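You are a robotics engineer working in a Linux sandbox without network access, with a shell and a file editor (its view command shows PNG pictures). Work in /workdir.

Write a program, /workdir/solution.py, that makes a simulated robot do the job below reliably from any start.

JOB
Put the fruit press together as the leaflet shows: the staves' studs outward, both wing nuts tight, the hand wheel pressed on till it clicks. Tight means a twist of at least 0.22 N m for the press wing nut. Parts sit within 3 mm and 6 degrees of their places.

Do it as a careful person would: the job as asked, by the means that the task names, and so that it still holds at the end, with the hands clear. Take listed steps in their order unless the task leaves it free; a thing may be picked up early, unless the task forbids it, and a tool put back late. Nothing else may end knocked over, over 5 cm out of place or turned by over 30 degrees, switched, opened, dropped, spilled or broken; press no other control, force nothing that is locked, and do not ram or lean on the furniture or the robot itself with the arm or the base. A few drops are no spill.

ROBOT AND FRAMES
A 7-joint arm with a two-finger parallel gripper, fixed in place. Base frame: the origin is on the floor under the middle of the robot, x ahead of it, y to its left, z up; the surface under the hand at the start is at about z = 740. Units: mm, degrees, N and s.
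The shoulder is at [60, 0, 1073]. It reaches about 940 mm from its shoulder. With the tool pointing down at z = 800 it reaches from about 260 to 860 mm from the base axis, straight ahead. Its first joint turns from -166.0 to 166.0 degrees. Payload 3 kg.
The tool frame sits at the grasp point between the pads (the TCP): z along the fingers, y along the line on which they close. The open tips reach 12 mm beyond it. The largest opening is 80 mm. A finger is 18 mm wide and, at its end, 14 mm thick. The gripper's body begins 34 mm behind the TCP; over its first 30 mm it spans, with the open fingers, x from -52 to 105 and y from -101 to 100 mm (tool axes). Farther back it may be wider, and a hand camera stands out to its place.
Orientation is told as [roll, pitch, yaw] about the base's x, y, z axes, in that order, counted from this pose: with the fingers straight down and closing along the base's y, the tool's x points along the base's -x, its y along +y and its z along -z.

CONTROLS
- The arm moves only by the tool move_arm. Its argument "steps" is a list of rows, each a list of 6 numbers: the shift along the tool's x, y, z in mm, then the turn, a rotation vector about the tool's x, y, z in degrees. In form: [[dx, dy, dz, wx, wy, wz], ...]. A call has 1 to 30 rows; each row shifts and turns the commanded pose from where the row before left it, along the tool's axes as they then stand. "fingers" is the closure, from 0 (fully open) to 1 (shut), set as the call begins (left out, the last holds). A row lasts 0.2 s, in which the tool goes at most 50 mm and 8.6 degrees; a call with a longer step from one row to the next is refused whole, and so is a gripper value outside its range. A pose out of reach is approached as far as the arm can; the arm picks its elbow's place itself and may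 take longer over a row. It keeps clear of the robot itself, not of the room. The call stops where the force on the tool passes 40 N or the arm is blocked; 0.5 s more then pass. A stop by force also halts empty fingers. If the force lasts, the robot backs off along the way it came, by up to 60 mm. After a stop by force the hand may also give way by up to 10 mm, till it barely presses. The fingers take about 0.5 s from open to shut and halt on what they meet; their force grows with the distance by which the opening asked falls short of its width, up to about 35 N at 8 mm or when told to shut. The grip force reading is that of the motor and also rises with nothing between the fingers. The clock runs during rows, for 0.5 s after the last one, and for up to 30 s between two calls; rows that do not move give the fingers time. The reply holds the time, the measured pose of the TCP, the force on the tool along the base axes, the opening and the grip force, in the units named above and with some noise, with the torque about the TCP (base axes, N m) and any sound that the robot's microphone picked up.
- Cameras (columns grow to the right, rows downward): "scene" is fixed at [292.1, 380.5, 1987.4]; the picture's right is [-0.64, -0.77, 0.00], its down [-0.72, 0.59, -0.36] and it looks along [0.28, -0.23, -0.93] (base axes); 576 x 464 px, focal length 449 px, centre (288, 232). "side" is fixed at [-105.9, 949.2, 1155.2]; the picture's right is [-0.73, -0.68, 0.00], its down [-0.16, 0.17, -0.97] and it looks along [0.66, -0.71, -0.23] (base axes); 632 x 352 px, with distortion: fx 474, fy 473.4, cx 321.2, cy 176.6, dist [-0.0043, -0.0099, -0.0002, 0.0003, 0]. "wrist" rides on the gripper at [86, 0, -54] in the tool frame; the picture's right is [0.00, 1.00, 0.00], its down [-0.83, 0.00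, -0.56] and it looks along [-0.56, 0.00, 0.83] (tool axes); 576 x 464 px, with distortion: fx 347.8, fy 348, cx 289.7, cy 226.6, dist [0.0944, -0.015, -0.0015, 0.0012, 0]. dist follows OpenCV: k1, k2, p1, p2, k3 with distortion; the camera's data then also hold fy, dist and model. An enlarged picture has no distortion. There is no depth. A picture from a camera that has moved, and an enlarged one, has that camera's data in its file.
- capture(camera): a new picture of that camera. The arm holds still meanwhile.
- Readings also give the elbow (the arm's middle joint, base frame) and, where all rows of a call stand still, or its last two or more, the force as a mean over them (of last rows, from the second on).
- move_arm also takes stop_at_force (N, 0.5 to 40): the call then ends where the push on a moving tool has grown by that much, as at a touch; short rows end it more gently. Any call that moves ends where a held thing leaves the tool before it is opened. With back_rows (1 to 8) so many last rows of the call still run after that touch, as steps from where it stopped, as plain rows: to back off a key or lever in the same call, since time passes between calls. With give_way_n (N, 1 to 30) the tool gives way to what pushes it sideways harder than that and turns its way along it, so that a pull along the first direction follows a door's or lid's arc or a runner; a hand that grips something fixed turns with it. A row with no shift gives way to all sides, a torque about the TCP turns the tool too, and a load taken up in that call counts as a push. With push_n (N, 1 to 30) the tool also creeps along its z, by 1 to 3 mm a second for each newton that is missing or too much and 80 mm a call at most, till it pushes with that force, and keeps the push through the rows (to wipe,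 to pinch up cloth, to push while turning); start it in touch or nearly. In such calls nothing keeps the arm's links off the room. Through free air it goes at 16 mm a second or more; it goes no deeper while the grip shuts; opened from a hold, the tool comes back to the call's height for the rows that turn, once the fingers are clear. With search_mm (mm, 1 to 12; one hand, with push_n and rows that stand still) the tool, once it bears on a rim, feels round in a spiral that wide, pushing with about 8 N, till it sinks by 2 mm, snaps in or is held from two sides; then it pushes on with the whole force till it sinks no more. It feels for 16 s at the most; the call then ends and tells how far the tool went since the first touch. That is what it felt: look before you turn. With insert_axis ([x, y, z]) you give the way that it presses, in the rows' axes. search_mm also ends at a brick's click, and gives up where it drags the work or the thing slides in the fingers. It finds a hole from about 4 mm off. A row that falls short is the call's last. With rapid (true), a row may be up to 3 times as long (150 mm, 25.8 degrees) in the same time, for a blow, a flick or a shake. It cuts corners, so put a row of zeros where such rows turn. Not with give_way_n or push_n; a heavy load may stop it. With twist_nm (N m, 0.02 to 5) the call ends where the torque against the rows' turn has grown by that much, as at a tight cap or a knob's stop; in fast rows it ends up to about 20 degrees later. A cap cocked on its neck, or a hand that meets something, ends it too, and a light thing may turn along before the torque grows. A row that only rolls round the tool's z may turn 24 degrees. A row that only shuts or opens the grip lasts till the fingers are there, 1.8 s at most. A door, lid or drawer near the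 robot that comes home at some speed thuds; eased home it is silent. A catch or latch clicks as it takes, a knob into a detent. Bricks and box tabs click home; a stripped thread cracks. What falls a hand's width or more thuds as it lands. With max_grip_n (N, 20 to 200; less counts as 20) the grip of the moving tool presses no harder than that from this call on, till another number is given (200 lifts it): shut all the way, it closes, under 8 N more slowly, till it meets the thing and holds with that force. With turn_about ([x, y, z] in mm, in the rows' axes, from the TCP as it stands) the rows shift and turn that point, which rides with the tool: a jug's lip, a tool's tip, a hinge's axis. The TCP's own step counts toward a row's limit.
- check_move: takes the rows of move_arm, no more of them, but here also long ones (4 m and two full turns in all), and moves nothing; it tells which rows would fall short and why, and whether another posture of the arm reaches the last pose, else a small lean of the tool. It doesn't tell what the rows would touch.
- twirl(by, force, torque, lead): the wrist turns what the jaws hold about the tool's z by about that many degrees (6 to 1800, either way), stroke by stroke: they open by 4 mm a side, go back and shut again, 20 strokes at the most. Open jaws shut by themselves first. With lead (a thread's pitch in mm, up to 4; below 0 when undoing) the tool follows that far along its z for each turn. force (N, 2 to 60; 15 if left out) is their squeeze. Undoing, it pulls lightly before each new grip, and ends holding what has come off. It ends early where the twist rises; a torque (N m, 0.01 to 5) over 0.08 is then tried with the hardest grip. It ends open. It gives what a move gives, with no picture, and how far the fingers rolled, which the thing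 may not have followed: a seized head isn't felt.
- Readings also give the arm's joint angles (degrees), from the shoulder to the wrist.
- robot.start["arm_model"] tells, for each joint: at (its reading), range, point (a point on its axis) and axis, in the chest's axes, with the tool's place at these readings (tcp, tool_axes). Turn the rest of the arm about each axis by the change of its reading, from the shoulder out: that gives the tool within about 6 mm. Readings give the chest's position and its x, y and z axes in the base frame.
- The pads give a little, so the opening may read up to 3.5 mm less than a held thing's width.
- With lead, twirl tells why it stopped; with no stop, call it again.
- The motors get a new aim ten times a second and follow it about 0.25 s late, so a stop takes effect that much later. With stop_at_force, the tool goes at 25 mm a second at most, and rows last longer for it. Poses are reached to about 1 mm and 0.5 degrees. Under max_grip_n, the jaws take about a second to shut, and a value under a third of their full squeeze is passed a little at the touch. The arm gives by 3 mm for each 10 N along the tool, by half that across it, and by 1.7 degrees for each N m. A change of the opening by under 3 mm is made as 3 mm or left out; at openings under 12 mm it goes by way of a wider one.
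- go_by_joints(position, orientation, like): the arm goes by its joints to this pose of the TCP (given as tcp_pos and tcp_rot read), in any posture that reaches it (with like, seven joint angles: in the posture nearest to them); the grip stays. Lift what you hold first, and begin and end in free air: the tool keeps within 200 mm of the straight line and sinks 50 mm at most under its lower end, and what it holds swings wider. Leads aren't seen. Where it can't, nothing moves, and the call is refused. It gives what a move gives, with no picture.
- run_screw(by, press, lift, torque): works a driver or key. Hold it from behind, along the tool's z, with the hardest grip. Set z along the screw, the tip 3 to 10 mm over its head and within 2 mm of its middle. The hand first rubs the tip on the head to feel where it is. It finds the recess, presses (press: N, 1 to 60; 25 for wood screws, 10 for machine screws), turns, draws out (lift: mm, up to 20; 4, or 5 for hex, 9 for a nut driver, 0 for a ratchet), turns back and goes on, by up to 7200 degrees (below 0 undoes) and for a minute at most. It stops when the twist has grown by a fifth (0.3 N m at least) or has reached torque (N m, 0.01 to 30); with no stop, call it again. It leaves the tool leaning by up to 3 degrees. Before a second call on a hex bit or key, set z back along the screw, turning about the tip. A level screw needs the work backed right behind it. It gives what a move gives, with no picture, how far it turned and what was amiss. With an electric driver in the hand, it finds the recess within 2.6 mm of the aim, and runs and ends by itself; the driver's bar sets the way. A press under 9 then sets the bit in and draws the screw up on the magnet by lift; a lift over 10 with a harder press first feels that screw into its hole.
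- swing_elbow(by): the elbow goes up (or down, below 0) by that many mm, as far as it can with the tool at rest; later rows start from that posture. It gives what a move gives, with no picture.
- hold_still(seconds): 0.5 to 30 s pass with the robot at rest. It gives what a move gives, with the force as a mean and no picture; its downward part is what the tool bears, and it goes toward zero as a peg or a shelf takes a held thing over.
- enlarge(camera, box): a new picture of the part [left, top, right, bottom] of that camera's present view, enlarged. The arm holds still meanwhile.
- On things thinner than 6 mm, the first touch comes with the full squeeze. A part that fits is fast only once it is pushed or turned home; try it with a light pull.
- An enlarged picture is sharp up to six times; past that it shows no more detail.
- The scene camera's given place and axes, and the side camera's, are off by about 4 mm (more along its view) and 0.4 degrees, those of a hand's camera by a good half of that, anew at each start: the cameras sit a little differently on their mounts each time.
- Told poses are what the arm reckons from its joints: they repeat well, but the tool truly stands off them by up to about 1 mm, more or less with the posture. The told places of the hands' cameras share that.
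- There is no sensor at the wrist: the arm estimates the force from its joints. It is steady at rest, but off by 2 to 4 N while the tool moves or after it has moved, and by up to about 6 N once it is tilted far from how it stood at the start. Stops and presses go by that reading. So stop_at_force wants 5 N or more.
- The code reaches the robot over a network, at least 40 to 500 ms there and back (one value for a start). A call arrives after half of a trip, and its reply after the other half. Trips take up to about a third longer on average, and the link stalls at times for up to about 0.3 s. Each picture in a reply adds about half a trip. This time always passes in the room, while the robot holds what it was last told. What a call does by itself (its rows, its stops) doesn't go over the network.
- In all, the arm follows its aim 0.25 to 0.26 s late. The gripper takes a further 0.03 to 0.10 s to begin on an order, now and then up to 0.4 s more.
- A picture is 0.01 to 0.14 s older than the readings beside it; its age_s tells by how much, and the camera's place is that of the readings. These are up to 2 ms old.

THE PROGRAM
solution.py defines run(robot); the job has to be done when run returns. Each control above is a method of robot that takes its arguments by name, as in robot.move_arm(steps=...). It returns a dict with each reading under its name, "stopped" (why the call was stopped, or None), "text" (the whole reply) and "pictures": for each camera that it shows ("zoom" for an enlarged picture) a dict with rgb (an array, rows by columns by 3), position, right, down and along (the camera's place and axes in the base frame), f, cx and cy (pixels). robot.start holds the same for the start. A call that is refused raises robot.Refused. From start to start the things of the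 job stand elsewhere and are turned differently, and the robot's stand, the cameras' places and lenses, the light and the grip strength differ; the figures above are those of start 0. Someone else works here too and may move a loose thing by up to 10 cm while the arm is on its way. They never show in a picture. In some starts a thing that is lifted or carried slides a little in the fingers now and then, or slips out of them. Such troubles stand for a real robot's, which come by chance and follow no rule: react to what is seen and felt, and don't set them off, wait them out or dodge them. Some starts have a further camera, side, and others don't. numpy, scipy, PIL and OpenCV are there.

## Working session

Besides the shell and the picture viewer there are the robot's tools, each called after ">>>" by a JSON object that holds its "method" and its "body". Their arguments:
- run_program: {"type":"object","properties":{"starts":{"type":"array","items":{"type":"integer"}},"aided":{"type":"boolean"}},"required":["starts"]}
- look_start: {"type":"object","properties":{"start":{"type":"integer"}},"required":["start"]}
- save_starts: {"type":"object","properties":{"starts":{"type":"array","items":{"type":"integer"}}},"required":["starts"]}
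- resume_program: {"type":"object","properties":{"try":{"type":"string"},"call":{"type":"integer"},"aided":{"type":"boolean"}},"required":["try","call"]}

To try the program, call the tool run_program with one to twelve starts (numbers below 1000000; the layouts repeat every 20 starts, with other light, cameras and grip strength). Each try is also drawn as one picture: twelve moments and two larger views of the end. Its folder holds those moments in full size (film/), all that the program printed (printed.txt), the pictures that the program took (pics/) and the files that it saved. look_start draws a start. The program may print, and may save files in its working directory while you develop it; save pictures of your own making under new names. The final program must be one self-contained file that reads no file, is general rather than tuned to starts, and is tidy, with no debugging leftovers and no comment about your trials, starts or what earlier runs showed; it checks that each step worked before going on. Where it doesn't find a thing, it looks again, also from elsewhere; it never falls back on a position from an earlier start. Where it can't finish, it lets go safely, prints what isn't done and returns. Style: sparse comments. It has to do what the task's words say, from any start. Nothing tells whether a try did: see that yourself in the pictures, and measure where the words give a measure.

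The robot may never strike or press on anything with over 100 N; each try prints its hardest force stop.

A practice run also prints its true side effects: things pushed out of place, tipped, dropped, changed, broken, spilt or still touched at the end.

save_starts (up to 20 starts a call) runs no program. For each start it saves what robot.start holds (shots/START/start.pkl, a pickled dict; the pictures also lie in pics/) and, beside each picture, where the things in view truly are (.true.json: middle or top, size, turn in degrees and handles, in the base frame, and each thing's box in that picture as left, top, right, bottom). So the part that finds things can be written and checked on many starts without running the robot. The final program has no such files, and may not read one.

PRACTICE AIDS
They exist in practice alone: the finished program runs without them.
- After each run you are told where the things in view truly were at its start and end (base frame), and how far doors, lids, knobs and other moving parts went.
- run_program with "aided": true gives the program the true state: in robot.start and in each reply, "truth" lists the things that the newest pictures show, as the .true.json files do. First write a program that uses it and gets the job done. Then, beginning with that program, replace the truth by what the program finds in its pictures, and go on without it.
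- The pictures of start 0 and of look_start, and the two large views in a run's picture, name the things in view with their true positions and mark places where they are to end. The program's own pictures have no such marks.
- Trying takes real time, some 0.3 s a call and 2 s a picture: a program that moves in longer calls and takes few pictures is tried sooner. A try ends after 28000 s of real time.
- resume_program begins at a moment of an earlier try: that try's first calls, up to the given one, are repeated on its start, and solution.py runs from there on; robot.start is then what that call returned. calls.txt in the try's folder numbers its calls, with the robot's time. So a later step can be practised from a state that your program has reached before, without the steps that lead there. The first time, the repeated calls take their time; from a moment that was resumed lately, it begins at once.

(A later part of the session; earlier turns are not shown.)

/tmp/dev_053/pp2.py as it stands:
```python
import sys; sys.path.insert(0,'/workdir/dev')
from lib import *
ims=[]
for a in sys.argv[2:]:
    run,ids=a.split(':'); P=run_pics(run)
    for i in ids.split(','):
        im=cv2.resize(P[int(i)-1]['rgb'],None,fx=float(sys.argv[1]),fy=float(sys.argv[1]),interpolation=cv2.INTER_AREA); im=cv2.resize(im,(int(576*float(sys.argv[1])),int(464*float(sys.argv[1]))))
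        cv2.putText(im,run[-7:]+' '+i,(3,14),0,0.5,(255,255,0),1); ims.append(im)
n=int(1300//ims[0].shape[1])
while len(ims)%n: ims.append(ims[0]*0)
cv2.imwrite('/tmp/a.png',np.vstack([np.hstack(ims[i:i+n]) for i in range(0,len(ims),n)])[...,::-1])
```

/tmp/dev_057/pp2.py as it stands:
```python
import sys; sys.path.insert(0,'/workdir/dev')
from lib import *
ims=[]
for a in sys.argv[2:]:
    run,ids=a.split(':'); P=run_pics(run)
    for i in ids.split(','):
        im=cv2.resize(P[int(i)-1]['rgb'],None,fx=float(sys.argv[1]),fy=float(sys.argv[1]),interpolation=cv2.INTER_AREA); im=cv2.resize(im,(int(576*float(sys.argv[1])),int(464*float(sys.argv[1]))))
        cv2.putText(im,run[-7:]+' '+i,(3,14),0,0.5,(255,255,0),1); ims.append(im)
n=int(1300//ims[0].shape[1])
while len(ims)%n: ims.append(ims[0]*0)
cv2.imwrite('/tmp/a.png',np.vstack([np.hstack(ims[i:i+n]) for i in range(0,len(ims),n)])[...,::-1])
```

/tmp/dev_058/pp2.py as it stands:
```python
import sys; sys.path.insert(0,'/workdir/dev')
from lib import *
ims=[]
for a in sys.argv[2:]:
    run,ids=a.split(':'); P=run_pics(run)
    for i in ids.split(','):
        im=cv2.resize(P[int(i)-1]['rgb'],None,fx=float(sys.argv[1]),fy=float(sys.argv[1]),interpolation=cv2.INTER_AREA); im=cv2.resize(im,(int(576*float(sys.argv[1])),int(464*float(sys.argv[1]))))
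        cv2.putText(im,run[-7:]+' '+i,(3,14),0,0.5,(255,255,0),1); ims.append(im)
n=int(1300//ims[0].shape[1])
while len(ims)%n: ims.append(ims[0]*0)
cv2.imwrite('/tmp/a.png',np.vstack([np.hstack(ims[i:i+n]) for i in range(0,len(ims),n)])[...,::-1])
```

```bash
cd /workdir; cat dev/p6_plan.py
```

```text
# ---------------------------------------------------------------- grips and free ways

PLAY = 5.5
FINGER_POINTS = np.vstack([Shape(hand(0)[:1], step=4).cloud, hand(0)[0]])
BODY_POINTS = np.vstack([Shape([s], step=7).cloud for s in hand(0)[2:5]])
FLANGE_POINTS = Shape(hand(0)[5:], step=10).cloud
BALL_POINTS = np.multiply.outer([ball[3] for ball in ARM_BALLS], np.vstack(
    [circle(np.sin(a), -np.cos(a), int(1 + 23 * np.sin(a))) for a in np.radians(range(0, 91, 15))]))
PAD_POINTS = np.array([(x, 0, z) for x in np.arange(-8.25, 9, 1.5) for z in np.arange(-7.25, 12, 1.5)])


def finger_points(*openings):
    one = np.vstack([FINGER_POINTS + Y * opening / 2 for opening in openings])
    return np.vstack([one, one * (1, -1, 1)])


def carry(poses, points):
    return np.float32(points) @ np.float32(poses[:, :3, :3].transpose(0, 2, 1)) + np.float32(poses[:, None, :3, 3])


def aimed(eye, target, spin):
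    z = unit(target - eye)
    x = unit(np.cross(toward(spin), z))
    return pose(eye, np.column_stack([x, np.cross(z, x), z]))


def slant_cost(tools):
    return (np.degrees(np.arccos(np.clip(-tools[..., 2, 2], -1, 1))) / 48) ** 3


class Grip:
    """The tool's pose on a part. Only final grips may set it into the press; some can only drag it."""

    def __init__(self, G, width, cost, final, lifts):
        self.G, self.width, self.cost, self.final, self.lifts = G, width, cost, final, lifts
        self.opening = max(width + 2 * PLAY, 16)


def pinches(shape, width, axis, side, spots, leans, turns=1, final=False, lifts=True, cost=0.0):
    """Grips that close along axis and come from side, leaning about the axis, the fingers' lowest corner level with a spot."""
    grips, axis, side = [], np.array(axis, float), np.array(side, float)
    for spot, lean, flip in itertools.product(spots, leans, (1, -1)):
        z = rot(axis * lean) @ -side
        R = np.column_stack([np.cross(axis * flip, z), axis * flip, z])
        corner = R @ (-9 * np.sign(np.round(R[:, 0] @ side, 6)), 0, 12)
        G = pose(spot - 0.55 * corner - 0.45 * side * (corner @ side), R)
        pads = [within(shape.solids, apply(G, PAD_POINTS + Y * s * (width / 2 - 0.3) + off)).sum() * 2.25 for s in (1, -1) for off in (X * 2, X * -2, Z * -2)]
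        if min(pads) > 8 and not within(shape.solids, apply(G, finger_points(width + 0.8)[::2])).any():
            unseen = apply(inv(G), shape.centre)[0] > 60
            grips += [Grip(turn(Z * 360 * k / turns) @ G, width, cost + 120 / min(pads) + 3 * unseen, final, lifts) for k in range(turns)]
    return grips


def all_grips():
    leans, few = range(-60, 61, 10), range(-40, 41, 10)
    out = toward(22.5)
    return {
        stave: [g for s in (1, -1) for g in
                pinches(STAVE, 36, X, Y * s, [(0, -s * y, z) for y in (0.5, 3, 5.5) for z in (10, 22, 36, 50, 64, 76, 88)], leans)
                + pinches(STAVE, 9, Y, X * s, [(-s * 2, 0, z) for z in (15, 35, 55, 87)], leans)
                + pinches(STAVE, 36, X, Z * s, [(0, 0, 50 + s * 32)], leans)]
        + pinches(STAVE, 9, Y, Z, [(0, 0, 79.5)], few, final=True),
        nut: [g for s in (1, -1) for g in pinches(NUT, 43, X, Y * s, [(0, -s * y, z) for y in (5.5, 7.7) for z in (15, 18)], range(-55, 56, 5))]
        + pinches(NUT, 43, X, Z, [(0, 0, 13.5)], [0], final=True)
        + pinches(NUT, 12, Z, Y, [(0, 3.2, 6)], few, 2, cost=5)
        + pinches(NUT, 5, Y, Z, [(15, 0, 13)], few, 2, cost=5) + pinches(NUT, 5, Y, X, [(10, 0, 16)], few, 2, cost=5),
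        ring: pinches(RING, 16.85, out, Z, [57.2 * out + Z * 12.5], few, 8, True),
        hoop: pinches(HOOP, 7.6, Y, Z, [(83, 0, 2.5)], few, 2, True) + pinches(HOOP, 3.8, out, Z, [64.4 * out + Z * 3], few, 8, cost=1),
        sleeve: pinches(SLEEVE, 22, X, Z, [(0, 0, 116)], range(0, 41, 10), 24, True)
        + pinches(SLEEVE, 22, X, Z, [(0, 0, 105)], range(0, 51, 10), 24, cost=1)
        + pinches(SLEEVE, 22, X, Y, [(0, -8, z) for z in (65, 85, 105)], range(-50, 51, 25), 24, cost=1),
        yoke: pinches(YOKE, 9, X, Z, [(0, 0, 82.5)], range(-50, 51, 10), 2, True)
        + pinches(YOKE, 9, Y, Z, [(0, 0, 82.5)], range(-50, 51, 10), 2, True, cost=2)
        + pinches(YOKE, 12, X, Y, [(0, -8, 63)], leans, 2, cost=3)
        + pinches(YOKE, 26, Y, Z, [(x, 0, 24) for x in (70, 95, 118)], leans, 2, lifts=False),
        wheel: pinches(WHEEL, 24.6, X, Z, [(0, 0, 9)], few, 4, True)
        + pinches(WHEEL, 9, unit(X + Y), Z, [40.3 * unit(X + Y) + Z * 1.5], few, 4, cost=1),
    }


class Relief:
    """The height of everything on the table, on a grid."""
    CELL = 1.5

    def __init__(self, world, *leave):
        centres = np.array([t.centre[:2] for t in world.things])
        self.low = centres.min(0) - 300
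        self.maps = {0: np.full(((np.ptp(centres, axis=0) + 600) / self.CELL).astype(int), world.table, np.float32)}
        for thing in world.things:
            for solid in thing.shape.solids if thing not in leave else ():
                self.stamp(solid, thing.T, 14 if thing.kind in (leaflet, basket) else 0)

    def stamp(self, solid, T, pad):
        corners = apply(T, solid.corners)[:, :2] - self.low
        (i0, j0), (i1, j1) = (np.int32((corners.min(0) - pad) / self.CELL), np.int32((corners.max(0) + pad) / self.CELL) + 2)
        x, y = (self.low[k] + self.CELL * np.arange(*ends) for k, ends in enumerate(((i0, i1), (j0, j1))))
        top, bottom = np.full((len(x), len(y)), np.inf), np.full((len(x), len(y)), -np.inf)
        for a, b, c, d in solid.planes @ inv(T):
            z = -(a * x[:, None] + b * y + d - pad) / (c if abs(c) > 1e-6 else 1e-6)
            top, bottom = (np.minimum(top, z), bottom) if c > -1e-6 else (top, np.maximum(bottom, z))
        patch = self.maps[0][i0:i1, j0:j1]
        np.maximum(patch, np.where(top > bottom, top, -np.inf), out=patch, casting="unsafe")

    def above(self, points, margin):
        """How high points are over the highest thing within a margin of them."""
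        n = round(margin / self.CELL)
        if n not in self.maps:
            self.maps[n] = cv2.dilate(self.maps[0], cv2.getStructuringElement(cv2.MORPH_ELLIPSE if 1 < n < 9 else cv2.MORPH_RECT, (2 * n + 1,) * 2))
        i, j = (np.clip((points[..., k] - self.low[k]) / self.CELL + 0.5, 0, self.maps[0].shape[k] - 1).astype(int) for k in (0, 1))
        return points[..., 2] - self.maps[n][i, j]

    def gaps(self, poses, points, *margins):
        """Per margin and pose, the least height of points that ride with the pose."""
        chunks = (carry(poses[i:i + 60], points) for i in range(0, len(poses), 60))
        return np.hstack([[self.above(chunk, m).min(1) for m in margins] for chunk in chunks])


class Move:
    """A grip, where the tool takes the part, and the pose that the part is brought to."""

    def __init__(self, grip, tool, q, cost, goal=None):
        self.grip, self.tool, self.q, self.cost = grip, tool, q, cost
        self.goal, self.goal_q = goal, None


class Planner:
    def __init__(self, world, arm):
        self.world, self.arm, self.kin = world, arm, arm.kin
        self.grips = all_grips()

    def arm_gaps(self, relief, tools, q, margin):
        balls = (np.float32(self.kin.balls(q))[:, :, None] + np.float32(BALL_POINTS)).reshape(len(q), -1, 3)
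        return np.minimum(relief.above(balls, margin).min(1), relief.gaps(tools, FLANGE_POINTS, margin)[0])

    def costs(self, relief, tools, openings, start=None):
        """A cost for the cramp at each tool pose, infinite where it can't be taken, and the postures: fresh ones, or those that follow from start."""
        tools = np.reshape(tools, (-1, 4, 4))
        cost, q = np.where(tools[:, 2, 2] < -0.3, 0.0, np.inf), np.zeros((len(tools), 7))
        groups = [(finger_points(o), np.isclose(openings, o), 1.5, 0.8, 4.5) for o in np.unique(openings)]
        for points, chosen, margin, height, wide in groups + [(BODY_POINTS, True, 4.5, 2.5, 12)]:
            index = np.flatnonzero(np.isfinite(cost) & chosen)
            if len(index):
                tight, loose = relief.gaps(tools[index], points, margin, wide)
                cost[index] += np.where(tight < height, np.inf, 2.0 * (loose < height) + 0.6 * np.maximum(0, 2.5 * height - tight))
        index, by_hand, cost = np.flatnonzero(np.isfinite(cost)), cost + slant_cost(tools), np.full(len(tools), np.inf)
        for swivel in (0, -55, 55) if start is None else (0,):
            if len(index):
                found, ok = self.kin.posture(tools[index], swivel) if start is None else self.kin.solve(start[index], tools[index], 8)
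                ok &= self.kin.easy(found)
                tight = self.arm_gaps(relief, tools[index], found, 8)
                strain = np.maximum(0, np.abs(found[:, 3] - 92) - 47) / 8 + np.maximum(0, 20 - self.kin.room(found)) / 8 + abs(swivel) / 14
                strain += 2 * (self.arm_gaps(relief, tools[index], found, 18) < 14)
                good = ok & (tight > 7)
                cost[index[good]], q[index[good]] = by_hand[index[good]] + strain[good], found[good]
                index = index[~good & (ok | bool(swivel))]
        return cost, q

    def bumps(self, thing, slide):
        points = apply(slide @ thing.T, thing.shape.cloud) + Z
        return any(within(t.shape.solids, apply(inv(t.T), points), 1.5).any() for t in self.world.around(thing.centre, 150, thing))

    def takes(self, thing):
        """The ways to take hold of a thing where it lies, cheapest first."""
        relief, others = Relief(self.world), Relief(self.world, thing)
        grips, tools, extra = [], [], []
        for grip in self.grips[thing.kind]:
            tool = thing.rest @ grip.G
            slope = 90 - angle_between(tool[:3, 1], Z)
            if tool[2, 2] < -0.3 and abs(slope) < 35:
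                grips, tools, extra = grips + [grip], tools + [tool], extra + [grip.cost]
                if abs(slope) > 3 and not grip.final:
                    pivot = apply(tool, (0, -np.sign(slope) * grip.width / 2, 9))
                    level = about(pivot, align(tool[:3, 1], tool[:3, 1] * (1, 1, 0))) @ tool
                    grips, tools, extra = grips + [grip], tools + [level], extra + [grip.cost + 0.5 + abs(slope) / 8]
        if not grips or self.world.wedged(thing):
            return []
        cost, q = self.costs(relief, tools, [g.opening for g in grips])
        cost += extra + np.abs(q - self.arm.q).max(1) / 80
        for failed in thing.failed:
            cost += [6 / (1 + norm(np.divide(gap(failed, tool), (15, 15))) ** 2) for tool in tools]
        moves = []
        for i in np.argsort(cost)[:np.isfinite(cost).sum()]:
            if others.gaps(tools[i][None], finger_points(grips[i].width + 2), 0)[0, 0] > 0.3:
                moves.append(Move(grips[i], tools[i], q[i], cost[i]))
        return moves

    def retake(self, thing, move, before):
        """The move's tool pose now that the thing is better known, or None if the move no longer fits."""
        shift, swing = gap(thing.rest @ pose(thing.shape.centre), before @ pose(thing.shape.centre))
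        if shift > 12 or swing > 12 and thing.kind is not sleeve:
            return None
        spot = apply(move.tool, Z * 5)
        change = thing.rest @ inv(before)
        tool = moved(move.tool, apply(change, spot) - spot) if thing.kind is sleeve else change @ move.tool
        tools = np.array([moved(tool, Z * lift) for lift in (0, 0.7, 1.4, 2.1)])
        cost = self.costs(Relief(self.world), tools, [move.grip.opening] * 4, np.array([move.q] * 4))[0]
        return tools[np.isfinite(cost).argmax()] if np.isfinite(cost).any() else None

    def lifts(self, thing):
        """The takes that can lift a thing: none if something lies over it."""
        points, world = apply(thing.T, thing.shape.cloud), self.world
        below = [t for t in world.things if t not in world.loose() and thing.centre[2] > world.table + 50]
        covered = (Relief(world, thing, *below).above(points[points[:, 2] > np.percentile(points[:, 2], 20)], 0) < -6).sum() > 6
        return [] if covered else [m for m in self.takes(thing) if m.grip.lifts]

    def effort(self, thing):
        return min([m.cost + 4 * (not m.grip.final) for m in self.lifts(thing)], default=99) - 3 * thing.known + 2 * len(thing.failed)

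    def hindrances(self, thing, plan):
        """The fewest loose neighbours that have to go before a plan is found for a thing."""
        def works(gone):
            with self.world.supposing(gone):
                return plan(thing)

        around = self.world.around(thing.centre, 220, thing)
        near = [t for t in around if t in self.world.loose()]
        movable = [t for t in around if t.placed and t.kind is stave and not any(h.placed for h in self.world.all(hoop))]
        if not near or not works(near):
            near += movable
            if not movable or thing.centre[2] < self.world.table + 40 or not works(near):
                return []
        gone = list(near)
        for other in sorted(near, key=lambda t: -self.effort(t) - 5 * (t.kind is not stave) - 50 * bool(t.placed) - norm(t.centre - thing.centre) / 20):
            if works([t for t in gone if t is not other]):
                gone.remove(other)
        return gone[::-1]

    def relay(self, thing, moves, places=None):
        """A move that sets the thing upright at a free spot, fit to go on to one of the places, or else one that gets it nearer to that."""
        spots, relief = self.free_spots(thing, 4) if moves else [], Relief(self.world, thing)
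        leans = (0, 12, -12, 22, -22) if thing.kind is nut else (0,)
        options = [[(turn(X * lean), abs(lean) / 10) for lean in leans]]
        if thing.kind in (stave, nut):
            options.append([(turn(X * 90), 0), (turn(X * -90), 0)])
        if thing.T[2, 2] < 0.95:
            options.append([(pose(R=thing.T[:3, :3]), 0)])
        for rests in options if spots else ():
            goals, extra = [], []
            for (rest, price), (spot, cost), yaw in itertools.product(rests, spots, range(0, 360, 45)):
                lift = -apply(rest, thing.shape.centre) * (1, 1, 0) - Z * apply(rest, thing.shape.hull.corners)[:, 2].min()
                goals, extra = goals + [flat(*spot, yaw) @ moved(rest, lift)], extra + [price + cost]
            if places is not None and thing.kind is stave and rests is options[0]:
                finals = np.array([g.G for g in self.grips[stave] if g.final])
                onward = self.costs(relief, places[0] @ finals, [20] * len(finals))[0]
                extra += np.array([(onward + self.costs(relief, goal @ finals, [20] * len(finals))[0]).min() for goal in goals])
            tight, loose = relief.gaps(np.array(goals), thing.shape.sparse, 25, 60)
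            if move := self.bring(thing, moves, goals, np.where(tight < -1, np.inf, np.array(extra) + 3 * (loose < -1))):
                return move

    def touches(self, thing):
        """Tool poses in which the shut fingertips rest on a lying thing, with their costs."""
        own, tips = Relief(self.world, *[t for t in self.world.things if t is not thing]), finger_points(0)
        spots = apply(thing.T, {stave: [(x, 0, z) for x in (0, -11, 11) for z in (50, 30, 70, 12, 88)],
                                yoke: circle(40, 12, 12)}.get(thing.kind, [thing.shape.centre]))
        out, tools, extra = heading(thing.centre - self.kin.shoulder), [], []
        sides = [(0, 0)] + [(lean, side) for lean in (12, 20, 27, 34, 41) for side in (0, 20, -20, 45, -45, 75, -75, 120, -120)]
        for (lean, side), spin in itertools.product(sides, range(0, 360, 45)):
            R = rot(Z * (out + side)) @ rot(Y * -lean) @ rot(Z * spin) @ DOWN
            heights = tips @ R[2]
            toe = R @ tips[heights < heights.min() + 0.3].mean(0)
            tools += [pose(spot - toe, R) for spot in spots]
            extra += [norm(spot - thing.centre) / 20 + 8 * abs(R[2, 1]) for spot in spots]
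        tools = np.array(tools)
        tools[:, 2, 3] -= own.gaps(tools, tips[tips[:, 2] > 0], 0)[0]
        cost, q = self.costs(Relief(self.world, thing), tools, [0] * len(tools))
        return [Move(None, tools[i], q[i], cost[i] + extra[i]) for i in np.flatnonzero(np.isfinite(cost))]

    def lure(self, thing):
        """A function of a thing's shift and turn: how far it then is from where it could be lifted off the bare table."""
        relief, rest = Relief(self.world, *self.world.loose()), thing.rest
        if thing.kind is stave and abs(rest[2, 1]) > 0.6:
            rest = about(thing.centre, align(rest[:3, 1], Z * rest[2, 1])) @ rest
        grips = [g for g in self.grips[thing.kind] if g.lifts and (rest @ g.G)[2, 2] < -0.5 and abs((rest @ g.G)[2, 1]) < 0.3]
        grips = [grips[i] for i in np.random.default_rng(0).permutation(len(grips))[:40]]
        shifts = 20 * np.mgrid[-10.0:11, -10:11, :1].reshape(3, -1).T
        way, free = np.full((5, len(shifts)), 999.0), np.zeros((5, len(shifts)), bool)
        for k in range(5):
            turned = about(thing.centre, rot(Z * 25 * (k - 2))) @ rest
            cloud = apply(turned, thing.shape.sparse)
            gaps = relief.above(cloud + shifts[:, None], 0)
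            free[k] = -gaps.min(1) < 2 + apply(thing.T, thing.shape.hull.corners)[:, 2].max() - cloud[:, 2].max()
            level = free[k] & (np.ptp((gaps - cloud[:, 2])[:, cloud[:, 2] < cloud[:, 2].min() + 7], axis=1) < 1)
            tools = [moved(turned, shift - Z * drop) @ g.G for shift, drop in zip(shifts[level], gaps[level].min(1)) for g in grips]
            counts = np.isfinite(self.costs(relief, tools, [g.opening for g in grips] * level.sum())[0]).reshape(level.sum(), len(grips)).sum(1)
            way[k, level] = np.where(counts, 80 / np.sqrt(counts + 0.1), 999)
        way, steps = way.reshape(5, 21, 21), -norm(np.mgrid[-1:2, -1:2, -1:2].T * (50, 20, 20)).T
        for _ in range(25):
            way = np.minimum(way, ndimage.grey_erosion(way, structure=steps) + 40 * ~free.reshape(way.shape))
        return lambda shift, yaw: ndimage.map_coordinates(way, [[yaw / 25 + 2], *(shift[:2, None] / 20 + 10)], order=1, mode="nearest")[0]

    def drag(self, thing, lure, gain=12):
        """A move that slides a thing, gripped or under the fingertips, by some gain toward where it can be lifted."""
        moves = self.takes(thing)
        if thing.kind is yoke or thing.centre[2] < self.world.table + 45:
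            moves += self.touches(thing)
        moves.sort(key=lambda m: m.cost)
        moves = moves[:40] + moves[40::1 + len(moves) // 80]
        tools, openings = np.array([m.tool for m in moves]), np.array([m.grip.width if m.grip else 0 for m in moves])
        relief, enough, found = Relief(self.world, thing), lure(Z * 0, 0) - gain, []
        for angle, rate in itertools.product(range(0, 360, 15) if moves else (), (0, 0.5, -0.5)):
            steps = [(toward(angle) * d, rate * d) for d in range(10, 101 if rate else 161, 10)]
            slides = [pose(shift) @ about(thing.centre, rot(Z * yaw)) for shift, yaw in steps]
            left = np.array([lure(shift, yaw) + sum(np.maximum(0, 60 - 2 * norm(place - thing.centre - shift)) for place in thing.trail) for shift, yaw in steps])
            left[:1 if gain > 0 else 3] = np.inf
            cramp, q = np.array([m.cost for m in moves]) + 3 * bool(rate), np.array([m.q for m in moves])
            for k, slide in enumerate(slides[:np.argmin([enough, *left])]):
                alive = np.flatnonzero(np.isfinite(cramp))
                if not len(alive) or self.bumps(thing, slide):
                    break
                cost, q[alive] = self.costs(relief, slide @ tools[alive], openings[alive], q[alive])
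                cramp[alive] += cost / 20
                if left[k] < enough and np.isfinite(cramp.min()):
                    found.append((cramp.min() + left[k] / 6, moves[cramp.argmin()], slide))
        start, best = thing.T, None
        for cost, move, slide in sorted(found, key=lambda f: f[0])[:12]:
            thing.T = slide @ start
            cost -= min(5, len(self.lifts(thing)) / 2)
            thing.T = start
            if best is None or cost < best.cost:
                best = Move(move.grip, move.tool, move.q, cost, slide @ start)
        return best

    def squeeze(self, thing):
        """A move in which the jaws press a wedged stave out into the rack's aisle, with one finger behind the other row of pockets."""
        holder = self.world.all(rack)[0].T
        x, y, _ = apply(inv(holder), thing.centre)
        way = np.sign(AISLE - x)
        edge, wall = np.array([x - 18 * way, y, POCKET_TOP + 1.5]), np.array([AISLE + 41.6 * way, y, POCKET_TOP - 3])
        tools = np.array([holder @ pose((edge + wall) / 2 + Y * 3 * side, align(X * way, wall - edge) @ rot(Z * 90 * side) @ DOWN @ rot(Y * lean)) @ pose((9, 0, -12))
                          for side in (1, -1) for lean in range(39, 60, 2)])
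        cost, q = self.costs(Relief(self.world), tools, [80] * len(tools))
        if np.isfinite(cost.min()) and norm(wall - edge) < 75:
            return Move(None, tools[cost.argmin()], q[cost.argmin()], cost.min(), moved(thing.T, holder[:3, 0] * (AISLE - x)))

    def bring(self, thing, moves, goals, extra=0.0, hover=40.0):
        """The cheapest of the moves that can set the thing at one of the goals."""
        relief, goals = Relief(self.world, thing), np.array(goals)
        moves = [m for m in moves if ((goals @ m.grip.G)[:, 2, 2] < -0.3).any()]
        moves.sort(key=lambda m: m.cost + slant_cost(goals @ m.grip.G).min())
        batch = max(1, 400 // len(goals))
        for first in range(0, min(len(moves), 12 * batch), batch):
            some = moves[first:first + batch]
            tools = np.concatenate([goals @ m.grip.G for m in some])
            cost, q = self.costs(relief, tools, np.repeat([m.grip.opening for m in some], len(goals)))
            cost += np.concatenate([m.cost + extra + np.abs(q[k * len(goals):(k + 1) * len(goals)] - m.q).max(1) / 80 for k, m in enumerate(some)])
            for i in np.argsort(cost)[:min(12, np.isfinite(cost).sum())]:
                move = some[i // len(goals)]
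                lifted, over = moved(move.tool, Z * 25), moved(tools[i], Z * hover)
                ends = [self.kin.track(start, [end] * 2) for start, end in ((move.q, moved(lifted, Z * 20)), (q[i], over))]
                riders = apply(inv(move.grip.G), thing.shape.sparse)
                if all(end is not None for end in ends) and self.route(lifted, move.q, over, q[i], riders, relief):
                    move.goal, move.goal_q, move.cost = goals[i % len(goals)], q[i], cost[i]
                    return move

    def free_spots(self, thing, count):
        """Clear places on the table, among the things and within easy reach."""
        relief, base = Relief(self.world, thing), self.world.all(press)[0].T
        spots = apply(base, [(x, y, 0) for x in np.arange(*BENCH[0], 25) for y in np.arange(*BENCH[1], 25)])
        radius = norm((spots - self.kin.shoulder)[:, :2])
        room = sum(15 * (relief.above(spots, m) > -1) for m in range(15, 136, 15))
        tall = sum(relief.above(spots, m) < -60 for m in (120, 150))
        edge = np.maximum(0, BENCH[0][0] + 50 - apply(inv(base), spots)[:, 0])
        cost = np.maximum(0, thing.shape.radius + 65 - room) / 8 + tall + edge / 25 + np.abs(radius - 500) / 100 + norm(spots - thing.centre) / 500
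        cost[(room < 45) | (radius < 370) | (radius > 700)] = np.inf
        chosen = []
        while len(chosen) < count and np.isfinite(cost.min()):
            chosen.append((spots[cost.argmin()], cost.min()))
            cost[norm(spots - chosen[-1][0]) < 90] = np.inf
        return chosen

    def viewpoint(self, thing, distance, mount, wish=Z, used=()):
        """A tool pose and posture from which the camera sees a thing: as near the wished side as the room allows, and away from used places."""
        relief, points = Relief(self.world), apply(thing.T, thing.shape.sparse[::6])
        screens, tools, extra = self.world.screens(thing.centre, thing), [], []
        for side in [Z] + [rot(Z * a) @ rot(Y * lean) @ Z for lean in (18, 36) for a in range(0, 360, 45)]:
            for far in (1, 1.4):
                eye = thing.centre + side * distance * far
                hidden = np.any([shape.hides(T, points, eye) for shape, T in screens] + [points[:, 0] * 0], axis=0).mean()
                tools += [aimed(eye, thing.centre, spin) @ inv(mount) for spin in range(0, 360, 45)]
                extra += [angle_between(side, wish) / 18 + 10 * hidden + 6 * (far - 1) + 5 * sum(angle_between(side, e - thing.centre) < 12 for e in used)] * 8
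        tools = np.array(tools)
        cost, q = self.costs(relief, tools, [40] * len(tools))
        cost += extra + np.abs(q - self.arm.q).max(1) / 50
        cost[relief.gaps(tools, np.vstack([finger_points(0, 80)[::5], BODY_POINTS[::5]]), 27)[0] < 30] = np.inf
        if not np.isfinite(cost.min()):
            raise Blocked(f"the {thing.kind.name} can't be looked at")
        return tools[cost.argmin()], q[cost.argmin()]

    def route(self, start, q_start, goal, q_goal, riders, relief, care=1.0):
        """The way to a goal, if there is one: poses up, poses across by the joints, the posture there, and poses straight down."""
        points = np.vstack([riders, BODY_POINTS[::2]])
        for level in np.arange(0, 420, 35) + min(start[2, 3], goal[2, 3]):
            (up, q_up), (down, q_down) = (self.rise(T, q, level) for T, q in ((start, q_start), (goal, q_goal)))
            tools = self.kin.forward(np.linspace(q_up, q_down, 60))[0]
            steps = np.cumsum([0] + [max(d / 44, a / 7.6) for d, a in map(gap, tools, tools[1:])])
            shares = np.interp(np.linspace(0, steps[-1], int(steps[-1]) + 2), steps, np.linspace(0, 1, 60))
            qs = q_up + np.outer(shares, q_down - q_up)
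            across = self.kin.forward(qs)[0]
            slanted = [T for leg in (up, down) for T in leg if norm(T[:2, 3] - leg[0][:2, 3]) > 1]
            if relief.gaps(across, points, 22).min() > 16 * care and self.arm_gaps(relief, across, qs, 26 * care).min() > 18 * care \
                    and (not slanted or relief.gaps(np.array(slanted), points, 18 * care).min() > 12 * care):
                return up[1:], list(across[1:-1]) + down[-1:], q_down, down[::-1]

    def rise(self, T, q, level):
        """Poses from T up to a level, giving way where the arm is stretched or folded, and the last posture."""
        path, q = [T], self.kin.solve(q[None], T[None], 8)[0][0]
        while path[-1][2, 3] < level - 3:
            inward = unit((self.kin.shoulder - path[-1][:3, 3]) * (1, 1, 0)) * np.sign(100 - q[3])
            for draw in (0, 12, 30):
                ahead = moved(path[-1], Z * min(35, level - path[-1][2, 3]) + inward * draw)
                found = self.kin.track(q, [ahead])
                if found is not None and (min(q[3], 36) < found[0, 3] < max(q[3], 152) or draw == 30):
                    break
            if found is None:
                break
            path, q = path + [ahead], found[0]
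        return path, q
```

```bash
cd /workdir; cat dev/p3_arm.py; cat dev/p2_parts.py
```

```text
# ---------------------------------------------------------------- the arm

class Trouble(Exception):
    """The job can't go on."""


class Blocked(Trouble):
    """A move can't be made as planned."""


class Slip(Trouble):
    """The held part has left the fingers."""


class Kinematics:
    def __init__(self, start):
        model = start["arm_model"]
        chest = pose(start["chest position"], np.array(start["chest axes"]).T)
        self.at = np.array(model["at"], float)
        self.low, self.high = np.array(model["range"], float).T
        self.points = apply(chest, model["point"])
        self.axes = unit(np.array(model["axis"]) @ chest[:3, :3].T)
        self.tool = chest @ pose(model["tcp"], np.array(model["tool_axes"]).T)
        self.cross = np.array([np.cross(np.eye(3), a) for a in self.axes])
        self.shoulder = self.points[0]

    def forward(self, q):
        """Tool poses, joint places and joint axes for rows of joint angles."""
        n = len(q)
        R, t = np.tile(np.eye(3), (n, 1, 1)), np.zeros((n, 3))
        points, axes = np.empty((n, 7, 3)), np.empty((n, 7, 3))
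        a = np.radians(q - self.at)[:, :, None, None]
        steps = np.eye(3) + np.sin(a) * self.cross + (1 - np.cos(a)) * (self.cross @ self.cross)
        for i in range(7):
            points[:, i], axes[:, i] = R @ self.points[i] + t, R @ self.axes[i]
            R = R @ steps[:, i]
            t = points[:, i] - R @ self.points[i]
        T = np.tile(np.eye(4), (n, 1, 1))
        T[:, :3, :3], T[:, :3, 3] = R, t
        return T @ self.tool, points, axes

    def solve(self, q, goals, rounds, ease=1.0, spin=0.0):
        ease, q, busy = np.reshape(ease, (-1, 1)), np.array(q, float), np.arange(len(q))
        left = np.zeros(len(q))
        for _ in range(rounds):
            T, points, axes = self.forward(q[busy])
            turns = Rotation.from_matrix(goals[busy, :3, :3] @ T[:, :3, :3].transpose(0, 2, 1)).as_rotvec()
            miss = np.hstack([(goals[busy, :3, 3] - T[:, :3, 3]) / 300, turns])
            J = ease * np.concatenate([np.cross(axes, T[:, None, :3, 3] - points) / 300, axes], axis=2)
            dq = np.degrees(ease * J @ np.linalg.solve(J.transpose(0, 2, 1) @ J + 1e-3 * np.eye(6), miss[..., None]))[..., 0]
            q[busy] = np.clip(q[busy] + dq / np.maximum(1, np.abs(dq).max(axis=1) / 25)[:, None], self.low - spin, self.high + spin)
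            left[busy] = norm(miss)
            busy = busy[norm(miss) > 1e-3]
            if not len(busy):
                break
        return q, left < 3e-3

    def posture(self, goals, swivel=0):
        """Elbow-up joint angles for tool poses, and whether they reach them with room to spare."""
        goals = np.asarray(goals)
        azimuth = heading((goals[:, :3, 3] - 200 * goals[:, :3, 2] - self.shoulder).T)
        q = np.tile([0, 15 + 0.7 * abs(swivel), swivel, 100 - abs(swivel) / 2, 0, 60, 0.0], (len(goals), 1))
        q[:, 0], q[:, 6] = azimuth, azimuth - heading(goals[:, :3, 1].T) + 90
        q, ok = self.solve(q, goals, 16, ease=(1, 1, 0.1, 1, 1, 1, 1), spin=np.eye(7)[6] * 720)
        middle = (self.low[6] + self.high[6]) / 2
        q[:, 6] = middle + wrap(q[:, 6] - middle)
        return q, ok & self.easy(q)

    def room(self, q):
        return np.minimum(q - self.low, self.high - q).min(-1)

    def easy(self, q):
        return (self.room(q) > 5) & (q[:, 3] > 32)

    def track(self, q, path):
        """The postures in which the arm follows a path, or None where it can't."""
        postures = []
        for T in path:
            (q,), (ok,) = self.solve(q[None], T[None], 8)
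            if not ok:
                return None
            postures.append(q)
        return np.array(postures)

    def balls(self, q):
        """Centres of the ARM_BALLS for rows of joint angles."""
        T, points, axes = self.forward(q)
        wrist, back, side = points[:, 4], axes[:, 4] * np.sign(((points[:, 3] - points[:, 4]) * axes[:, 4]).sum(1))[:, None], axes[:, 5]
        out = T[:, :3, 3] - 210 * T[:, :3, 2] - wrist
        return np.stack([wrist + back * b + side * s + out * o for b, s, o, _ in ARM_BALLS], axis=1)

    def strays(self, q, other):
        """How far apart the wrist and the forearm are in two postures."""
        return norm(np.subtract(*self.balls(np.array([q, other]))))[:5].max()


def tool_pose(reading):
    return pose(reading["tcp_pos"], Rotation.from_euler("xyz", reading["tcp_rot"], degrees=True).as_matrix() @ DOWN)


class Arm:
    """Moves the tool by poses in the base frame, always from where it is measured to be."""

    def __init__(self, robot):
        self.robot = robot
        self.kin, self.width, self.heard = Kinematics(robot.start), None, []
        self.note(robot.start)

    def note(self, reply):
        self.reply, self.pose, self.opening = reply, tool_pose(reply), reply["opening"]
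        self.q, self.force = np.array(reply["joint angles"], float), np.array(reply["force"], float)
        self.heard += [line for line in reply["text"].splitlines() if line.startswith("heard")]
        if self.width and self.opening < self.width - min(3.5, 0.6 * self.width):
            self.width = None
            raise Slip("a part slipped")
        self.stopped = bool(reply["stopped"])
        return not self.stopped and "out of reach" not in reply["text"]

    def follow(self, path, opening=None, **options):
        """Runs through the poses, a row each, and tells whether the last one was reached."""
        if opening is not None:
            options["fingers"] = float(np.clip(1 - opening / 80, 0, 1))
        steps = [inv(A) @ B for A, B in zip([self.pose, *path], path)]
        rows = [[float(v) for v in (*step[:3, 3], *rotvec(step[:3, :3]))] for step in steps]
        return all(self.note(self.robot.move_arm(steps=rows[i:i + 30], **options)) for i in range(0, len(rows), 30))

    def through(self, poses, step=49.0, **options):
        return self.follow([T for A, B in zip([self.pose, *poses], poses) for T in line(A, B, step, 8.5)], **options)

    def shift(self, by, step=49.0, **options):
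        return self.through([moved(self.pose, by)], step, **options)

    def home_in(self, T, tip):
        """Brings the tool to T, and then a point that rides with it exactly over its place, sinking with each correction."""
        self.through([moved(T, Z * 2)], step=12)
        for lift in (1, 0):
            miss = apply(T, tip) - apply(self.pose, tip)
            say("home", miss, gap(self.pose, T)[1]) #dev
            if norm(miss[:2]) < 0.4:
                break
            self.shift(miss + Z * lift)

    def roll(self, by):
        """Turns the tool about its z axis."""
        n = int(abs(by) / 23) + 1
        return self.note(self.robot.move_arm(steps=[[0, 0, 0, 0, 0, float(by / n)]] * n))

    def rolled(self, centre):
        return heading((inv(centre) @ self.pose)[:, 0])

    def jump(self, T, q):
        angles = Rotation.from_matrix(T[:3, :3] @ DOWN).as_euler("xyz", degrees=True)
        try:
            return self.note(self.robot.go_by_joints(position=T[:3, 3].tolist(), orientation=angles.tolist(), like=q.tolist()))
        except self.robot.Refused:
            return False

    def travel(self, T, q):
        """Goes by the joints, in legs so nearly straight that the arm takes no other way."""
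        tools = self.kin.forward(np.linspace(self.q, q, 9))[0]
        places = tools[:, :3, 3]
        if norm(places - np.linspace(places[0], places[-1], 9)).max() > 150 or places[:, 2].min() < places[[0, -1], 2].min() - 35:
            return self.travel(tools[4], (self.q + q) / 2) and self.travel(T, q)
        return self.jump(T, q)

    def grip(self, opening):
        """Sets the fingers; a stop by force halts them, so it is then asked again."""
        self.width = None
        if not any(self.follow([self.pose], opening, max_grip_n=60) for _ in range(4)):
            raise Blocked("the fingers are held up")
# ---------------------------------------------------------------- the parts (origin under the middle, z up)

POSTS = [(0, -112), (0, 112)]
POST_TOP, SLOT_RADIUS = 208.3, 57.2
RING_SEAT, STAVE_SEAT, HOOP_SEAT, SLEEVE_SEAT, YOKE_SEAT, NUT_SEAT, WHEEL_SEAT = 40.0, 44.0, 121.5, 52.4, 150.7, 192.7, 231.5
BENCH = (-350, 100), (-580, 580)  # well within the table top, from the press that is screwed to it
O = (0, 0)

PRESS = Shape(
    [lathe([(88, 32), (88, 38.5)], 32), *wall([(82.8, 38), (87.8, 38), (87.8, 49.4), (82.8, 49.4)], 32),
     *[lathe([(14.2, 11), (14.2, 50.3)], at=at) for at in POSTS], *around(block(7, (86, 100), (30, 44)), 2),
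     block((-121, -85), 4.5, (22, 38))],
    [block(95, 135, (0, 11.3)), lathe([(52.7, 38), (52.7, 44.2), (49.6, 48.9)], 8),
     *[lathe([(4, 50), (4, POST_TOP - 1), (3, POST_TOP)], 16, at) for at in POSTS]],
    [(5, 12.3, (x, y), 1) for x in (-80.5, 80.5) for y in (-121, 121)], "red", 4)

_wedge = np.array([rot(Z * 22.5) @ (a, -w, z) for w, z in ((18.2, 0), (18.2, 20), (19.2, 22)) for a in (52.45, 62)])
RING = Shape(wall([(48.75, 0), (52.45, 0), (52.45, 20), (51.55, 22), (48.75, 22)])
             + wall([(62, 0), (65.6, 0), (65.6, 22), (63, 22), (62, 20)])
             + around(np.vstack([_wedge, _wedge * (1, -1, 1), [(67.1, 0, 0), (67.1, 0, 22)]]), 8))
STAVE = Shape([stack([(16.5, 4.5, 0), (18, 4.5, 1.7), (18, 4.5, 95.3), (15.2, 1.6, 100)])],
              [block(4.8, (4, 9), (70, 77.5))], tint="wood", step=2)
HOOP = Shape(wall([(62.5, 0), (66.3, 0), (66.3, 18), (62.5, 18)]) + around(block((69, 96), 3.8, (0, 18)), 2))
SLEEVE = Shape([lathe([(11, 0), (11, 125)])], marks=[(5, 125, O, 1)], tint="black")
YOKE = Shape([block(126, 13, (27, 42)), lathe([(16, 20), (16, 48.6)])],
             [lathe([(47, 0), (47, 12)], 32), lathe([(6, 10), (6, 76.5)], 12), lathe([(8.7, 76), (8.7, 80.5)], 16),
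              stack([(4.5, 4.5, 80), (4.5, 4.5, 96.5), (3.4, 3.4, 98.6)])],
             [(4.5, 42, (x, 0), 1) for x in (-112, 112)], "red")
_wing = np.array([(x, y, z) for x, z in ((7, 2), (21.5, 11.3), (21.5, 22), (15.8, 24.8), (7, 12.1)) for y in (-2.5, 2.5)])
NUT = Shape([lathe([(9, 0), (9, 12)]), *around(_wing, 2)], marks=[(4.3, 12, O, 1), (4.3, 0, O, -1)], tint="brass", step=1.5)
WHEEL = Shape([*wall([(35.8, 0), (44.8, 0), (44.8, 7.5), (35.8, 7.5)], 24), *around(block((10, 38), 3, (0, 6)), 4),
               stack([(12.3, 12.3, 0), (12.3, 12.3, 26.5), (9.5, 9.5, 30)])], tint="black")

AISLE, POCKET_TOP = -95.0, 28.3  # between the rack's two rows of pockets
_pocket = around(block((6, 11.6), 25.3, (7, POCKET_TOP)), 2) + around(block(11.6, (19.6, 25.3), (7, POCKET_TOP)), 2)
RACK = Shape([block((-173, 25), 119.5, (0, 8)), *[lathe([(4, 7), (4, 33)], 8, (0, y)) for y in (-50, 50)],
              *[p + (AISLE + x, 56.9 * k, 0) for p in _pocket for x in (-30, 30) for k in (-1.5, -0.5, 0.5, 1.5)]], tint="brown", step=5)
LEAFLET = Shape([np.array([(x, y, z) for x, z in ((0, 0), (160, 263), (165, 260), (5, 0)) for y in (-205, 205)])], tint="paper", step=10)
BASKET = Shape([stack([(102, 152, 0), (120, 170, 138)])], tint="wicker", step=10)


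# Balls that cover the wrist and the forearm: back from the wrist, along its axis, share of the way to the flange, radius.
ARM_BALLS = [(0, -3, 0, 54), (0, 38, 0, 55), (0, 80, 0, 54), (0, 0, 0.5, 55), (52, 78, 0, 43), (100, 72, 0, 46),
             (150, 45, 0, 60), (210, 5, 0, 62), (270, 0, 0, 62), (330, 0, 0, 65)]


def hand(opening):
    """The gripper's solids in the tool frame; the fingers come first."""
    g = opening / 2
    finger = np.vstack([block(9, (g, g + 14), (12, -8)), block(10.5, (g, g + 27), (-36,))])
    camera = np.array([(x, y, z) for x, z in ((105, -44), (92, -46), (70, -60), (30, -95), (30, -112), (108, -112)) for y in (-14, 14)])
    return around(finger, 2) + [stack([(19, 102, -34), (19, 102, -64), (30, 104, -100), (32, 104, -132)]), camera,
                                block((-52, 0), 17, (-112, -43)), lathe([(50, -130), (50, -275), (38, -297)], 12), block((0, 90), 26, (-156, -105))]
```

```bash
cd /workdir; grep -n "TEXT" runs/059_start53/log.txt | cut -c1-240; python3 dev/pp2.py 0.8 059_start53:134,135,136,137,138,147; sed -n 1,150p dev/p5_world.py
```

```text
32:154 c77 p21    TEXT move_arm stopped in row 8: the force on the tool passed its limit at 40 N (the readings are from after the stop); the commanded pose is now the measured one
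372:1065 c637 p117    TEXT move_arm stopped in row 3: the held thing left the tool; the commanded pose is now the measured one
407:1246 c784 p126    TEXT move_arm stopped in row 1: the held thing left the tool; the commanded pose is now the measured one
440:1434 c938 p133    TEXT move_arm stopped in row 1: the held thing left the tool; the commanded pose is now the measured one
449:1454 c953 p136    TEXT go_by_joints heard: thud / stopped: the held thing left the tool; the commanded pose is now the measured one
# ---------------------------------------------------------------- what stands where

UPRIGHT = np.eye(4)
END_FOR_END = about(Z * 50, rot(X * 180))
ON_TABLE, ANYHOW = (12, 12, 1.5, 0.3, 0.3, 10), (12, 12, 12, 15, 15, 15)
LEVELS = (0, 12, 26, 38, 50, 62, 78, 142, 193)  # on which a dropped part may come to lie


def lying(length, height, roll=0):
    return pose((0, length / 2, height)) @ turn(X * 90) @ turn(Z * roll)


class Kind:
    """rests lists the poses in which it may be found, each with the turn after which it looks the same.

    least and near are the matches that count as a find from afar and from close by; rolls are turns in which it may come to rest,
    and leans those of its first rest after a fall."""

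    def __init__(self, name, shape, count, rests, doubt=ON_TABLE, least=0.4, near=0.3, rolls=(0,), leans=()):
        self.name, self.shape, self.count, self.rests, self.rolls = name, shape, count, rests, [turn(Z * roll) for roll in rolls]
        self.doubt, self.least, self.near = doubt, least, near
        fallen = [about(apply(rests[0][0], shape.centre), rot(lean)) @ rests[0][0] for lean in leans]
        self.perches = [(moved(T, Z * (level - apply(T, shape.hull.corners)[:, 2].min())), 360) for T in fallen for level in LEVELS]


def tilts(*angles):
    return [X * angle for angle in angles]


press = Kind("press", PRESS, 1, [(UPRIGHT, 360)])
leaflet = Kind("leaflet", LEAFLET, 1, [])
basket = Kind("basket", BASKET, 1, [])
rack = Kind("rack", RACK, 1, [(UPRIGHT, 360)], least=0.33)
sleeve = Kind("sleeve", SLEEVE, 2, [(lying(125, 11), 180), (pose(Z * 4), 1)], (12, 12, 6, 4, 4, 10), 0.33, leans=tilts(0, 18, 36, 54, 72))
yoke = Kind("yoke", YOKE, 1, [(UPRIGHT, 180)], leans=tilts(0, 25, 70, 110) + [Y * 20])
ring = Kind("ring", RING, 1, [(UPRIGHT, 45)], least=0.45, leans=tilts(0, 18, 36, 55))
hoop = Kind("hoop", HOOP, 1, [(UPRIGHT, 180)], leans=tilts(0, 18, 36, 55) + [Y * 18, Y * 36])
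wheel = Kind("hand wheel", WHEEL, 1, [(UPRIGHT, 90)], least=0.33, leans=tilts(0, 25, 50, 80, 140, 180))
stave = Kind("stave", STAVE, 8, [(lying(100, z), 180) for z in (6, 20, 31)] + [(lying(100, 18, 90), 180), (pose(Z * 3), 180)], ANYHOW, 0.33, 0.42,
             leans=tilts(0, 18, 36, 54, 72, -90) + [Y * 50, Y * 90])
nut = Kind("wing nut", NUT, 2, [(lying(25, 9), 360), (UPRIGHT, 180)], (8, 8, 4, 10, 10, 10), 0.33, rolls=(0, 16, -16), leans=tilts(0, -45, -90, 35) + [Y * 45])
LOOSE = [sleeve, yoke, ring, hoop, wheel, stave, nut]


class Thing:
    def __init__(self, kind, T):
        self.kind, self.shape, self.T = kind, kind.shape, T
        self.placed = self.known = False
        self.doubt, self.views, self.failed, self.trail = kind.doubt, [], [], []

    @property
    def centre(self):
        return apply(self.T, self.shape.centre)

    @property
    def rest(self):
        """The pose to grip it by: a nut that has rolled onto one wing is taken as if it lay level, but lower down."""
        if self.kind is not nut or abs(self.T[2, 2]) > 0.5:
            return self.T
        roll = np.degrees(np.arctan(self.T[2, 0] / self.T[2, 1]))
        return moved(self.T @ turn(Z * -roll), Z * -min(1.8, abs(roll) / 8))


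def stud_sign(T, views, others):
    """Up to 1 if brass shows where a stave's stud should be, down to -1 if it doesn't, and 0 if that place is hidden."""
    points, brass = apply(T, block((-3, 0, 3), (7, 8.2), (71.5, 74, 76))), []
    for view in views:
        shown = view.shows(points) & ~STAVE.hides(T, points, view.eye, STAVE.tinted)
        for shape, place in others:
            shown &= ~shape.hides(place, points, view.eye)
        u, v = view.project(points[shown])[0].round().astype(int).T
        brass += list(view.camera.tinted(view.rgb[v, u], "brass"))
    return np.clip(3 * np.sum(brass) - len(brass), -len(brass), len(brass)) / max(len(brass), 14)


class World:
    def __init__(self, table):
        self.table = table
        self.things, self.ghosts, self.poor_eyes = [], [], []

    def all(self, kind):
        return [t for t in self.things if t.kind is kind]

    def missing(self, kind):
        return kind.count - len(self.all(kind))

    def loose(self):
        return [t for t in self.things if t.kind in LOOSE and not t.placed]

    @contextlib.contextmanager
    def supposing(self, gone, added=()):
        real = self.things
        self.things = [t for t in real if t not in gone] + list(added)
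        try:
            yield
        finally:
            self.things = real

    def around(self, point, reach, *leave):
        return [t for t in self.things if t not in leave and norm(t.centre - point) < reach + t.shape.radius]

    def screens(self, point, *leave):
        return [(t.shape, t.T) for t in self.around(point, 220, *leave) if t.kind not in (leaflet, basket)]

    def taken(self, shape, T):
        """Whether a pose sinks into the table or into something already known."""
        points = apply(T, shape.sparse)
        shared = points[:, 2] < self.table - 5
        for other in self.around(apply(T, shape.centre), shape.radius):
            local = apply(inv(other.T), points)
            shared |= within(other.shape.solids, local, -1.5)
            if other.kind is leaflet:
                shared |= (local[:, 0] > 0) & (np.abs(local[:, 1]) < 205)
        return shared.mean() > 0.33

    def wedged(self, thing):
        """Whether a stave stands crosswise in the gap between two pockets of the rack, which would come up with it."""
        for holder in self.all(rack) if thing.kind is stave else ():
            T = inv(holder.T) @ thing.T
            x, y, z = min(apply(T, [Z * 0, Z * 100]), key=lambda end: end[2]) - X * AISLE
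            if abs(T[0, 0]) > 0.95 and abs(T[2, 2]) > 0.97 and abs(x) < 55 and abs(y) < 100 and z < POCKET_TOP - 6:
                return abs(x) > 4 or abs(T[2, 0]) > 0.07
        return False

    def seek(self, kind, views, middle, reach, least=0.0, fallen=False):
        """Adds the things of a kind that are missing and show in the views; tells whether all are there then."""
        middle, shape, least = np.array([*middle[:2], self.table]), kind.shape, max(least, kind.least)
        rests, doubt = (kind.rests + kind.perches, ANYHOW) if fallen else (kind.rests, kind.doubt)
        while wanted := self.missing(kind):
            known = [apply(t.T, (s.corners - s.centre) * (1.12 if t.kind is basket else 1) + s.centre)
                     for t in self.things if t.kind in (kind, basket, leaflet, yoke) for s in t.shape.solids]
            guesses = [g for rest, period in rests for g in search(shape, rest, views, middle, reach, 2 * wanted + 3, (0, period), known)]
            guesses = [T for score, T in sorted(guesses, key=lambda g: -g[0]) if score > (0.15 if fallen else 0.25) and not self.taken(shape, T)]
            found = []
            for T in guesses[:6 * wanted + (40 if fallen else 6)]:
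                centre = apply(T, shape.centre)
                if not any(q > 0.55 and norm(apply(F, shape.centre) - centre) < 15 for q, F in found):
                    T, quality = fit(shape, T, views, doubt, (9, 6, 3, 1.5, 1), self.screens(centre))
                    found.append((quality - sum(0.06 for ghost in self.ghosts if norm(ghost - apply(T, shape.centre)) < 12), T))
            found = [f for f in found if not self.taken(shape, f[1])]
            for quality, T in sorted(found, key=lambda f: -f[0]):
                if quality > max(least, 0.75 * max(q for q, _ in found)) and self.missing(kind) and not self.taken(shape, T):
                    self.things.append(Thing(kind, T))
                    self.things[-1].doubt = doubt
                    self.things[-1].q = quality #dev
                    if self.ghosts: say("FOUND", kind.name, "%.2f" % quality, fallen, self.things[-1].centre, T[:3, 2]); check(self.things[-1]) #dev
            if self.missing(kind) == wanted:
                return False
        return True
```

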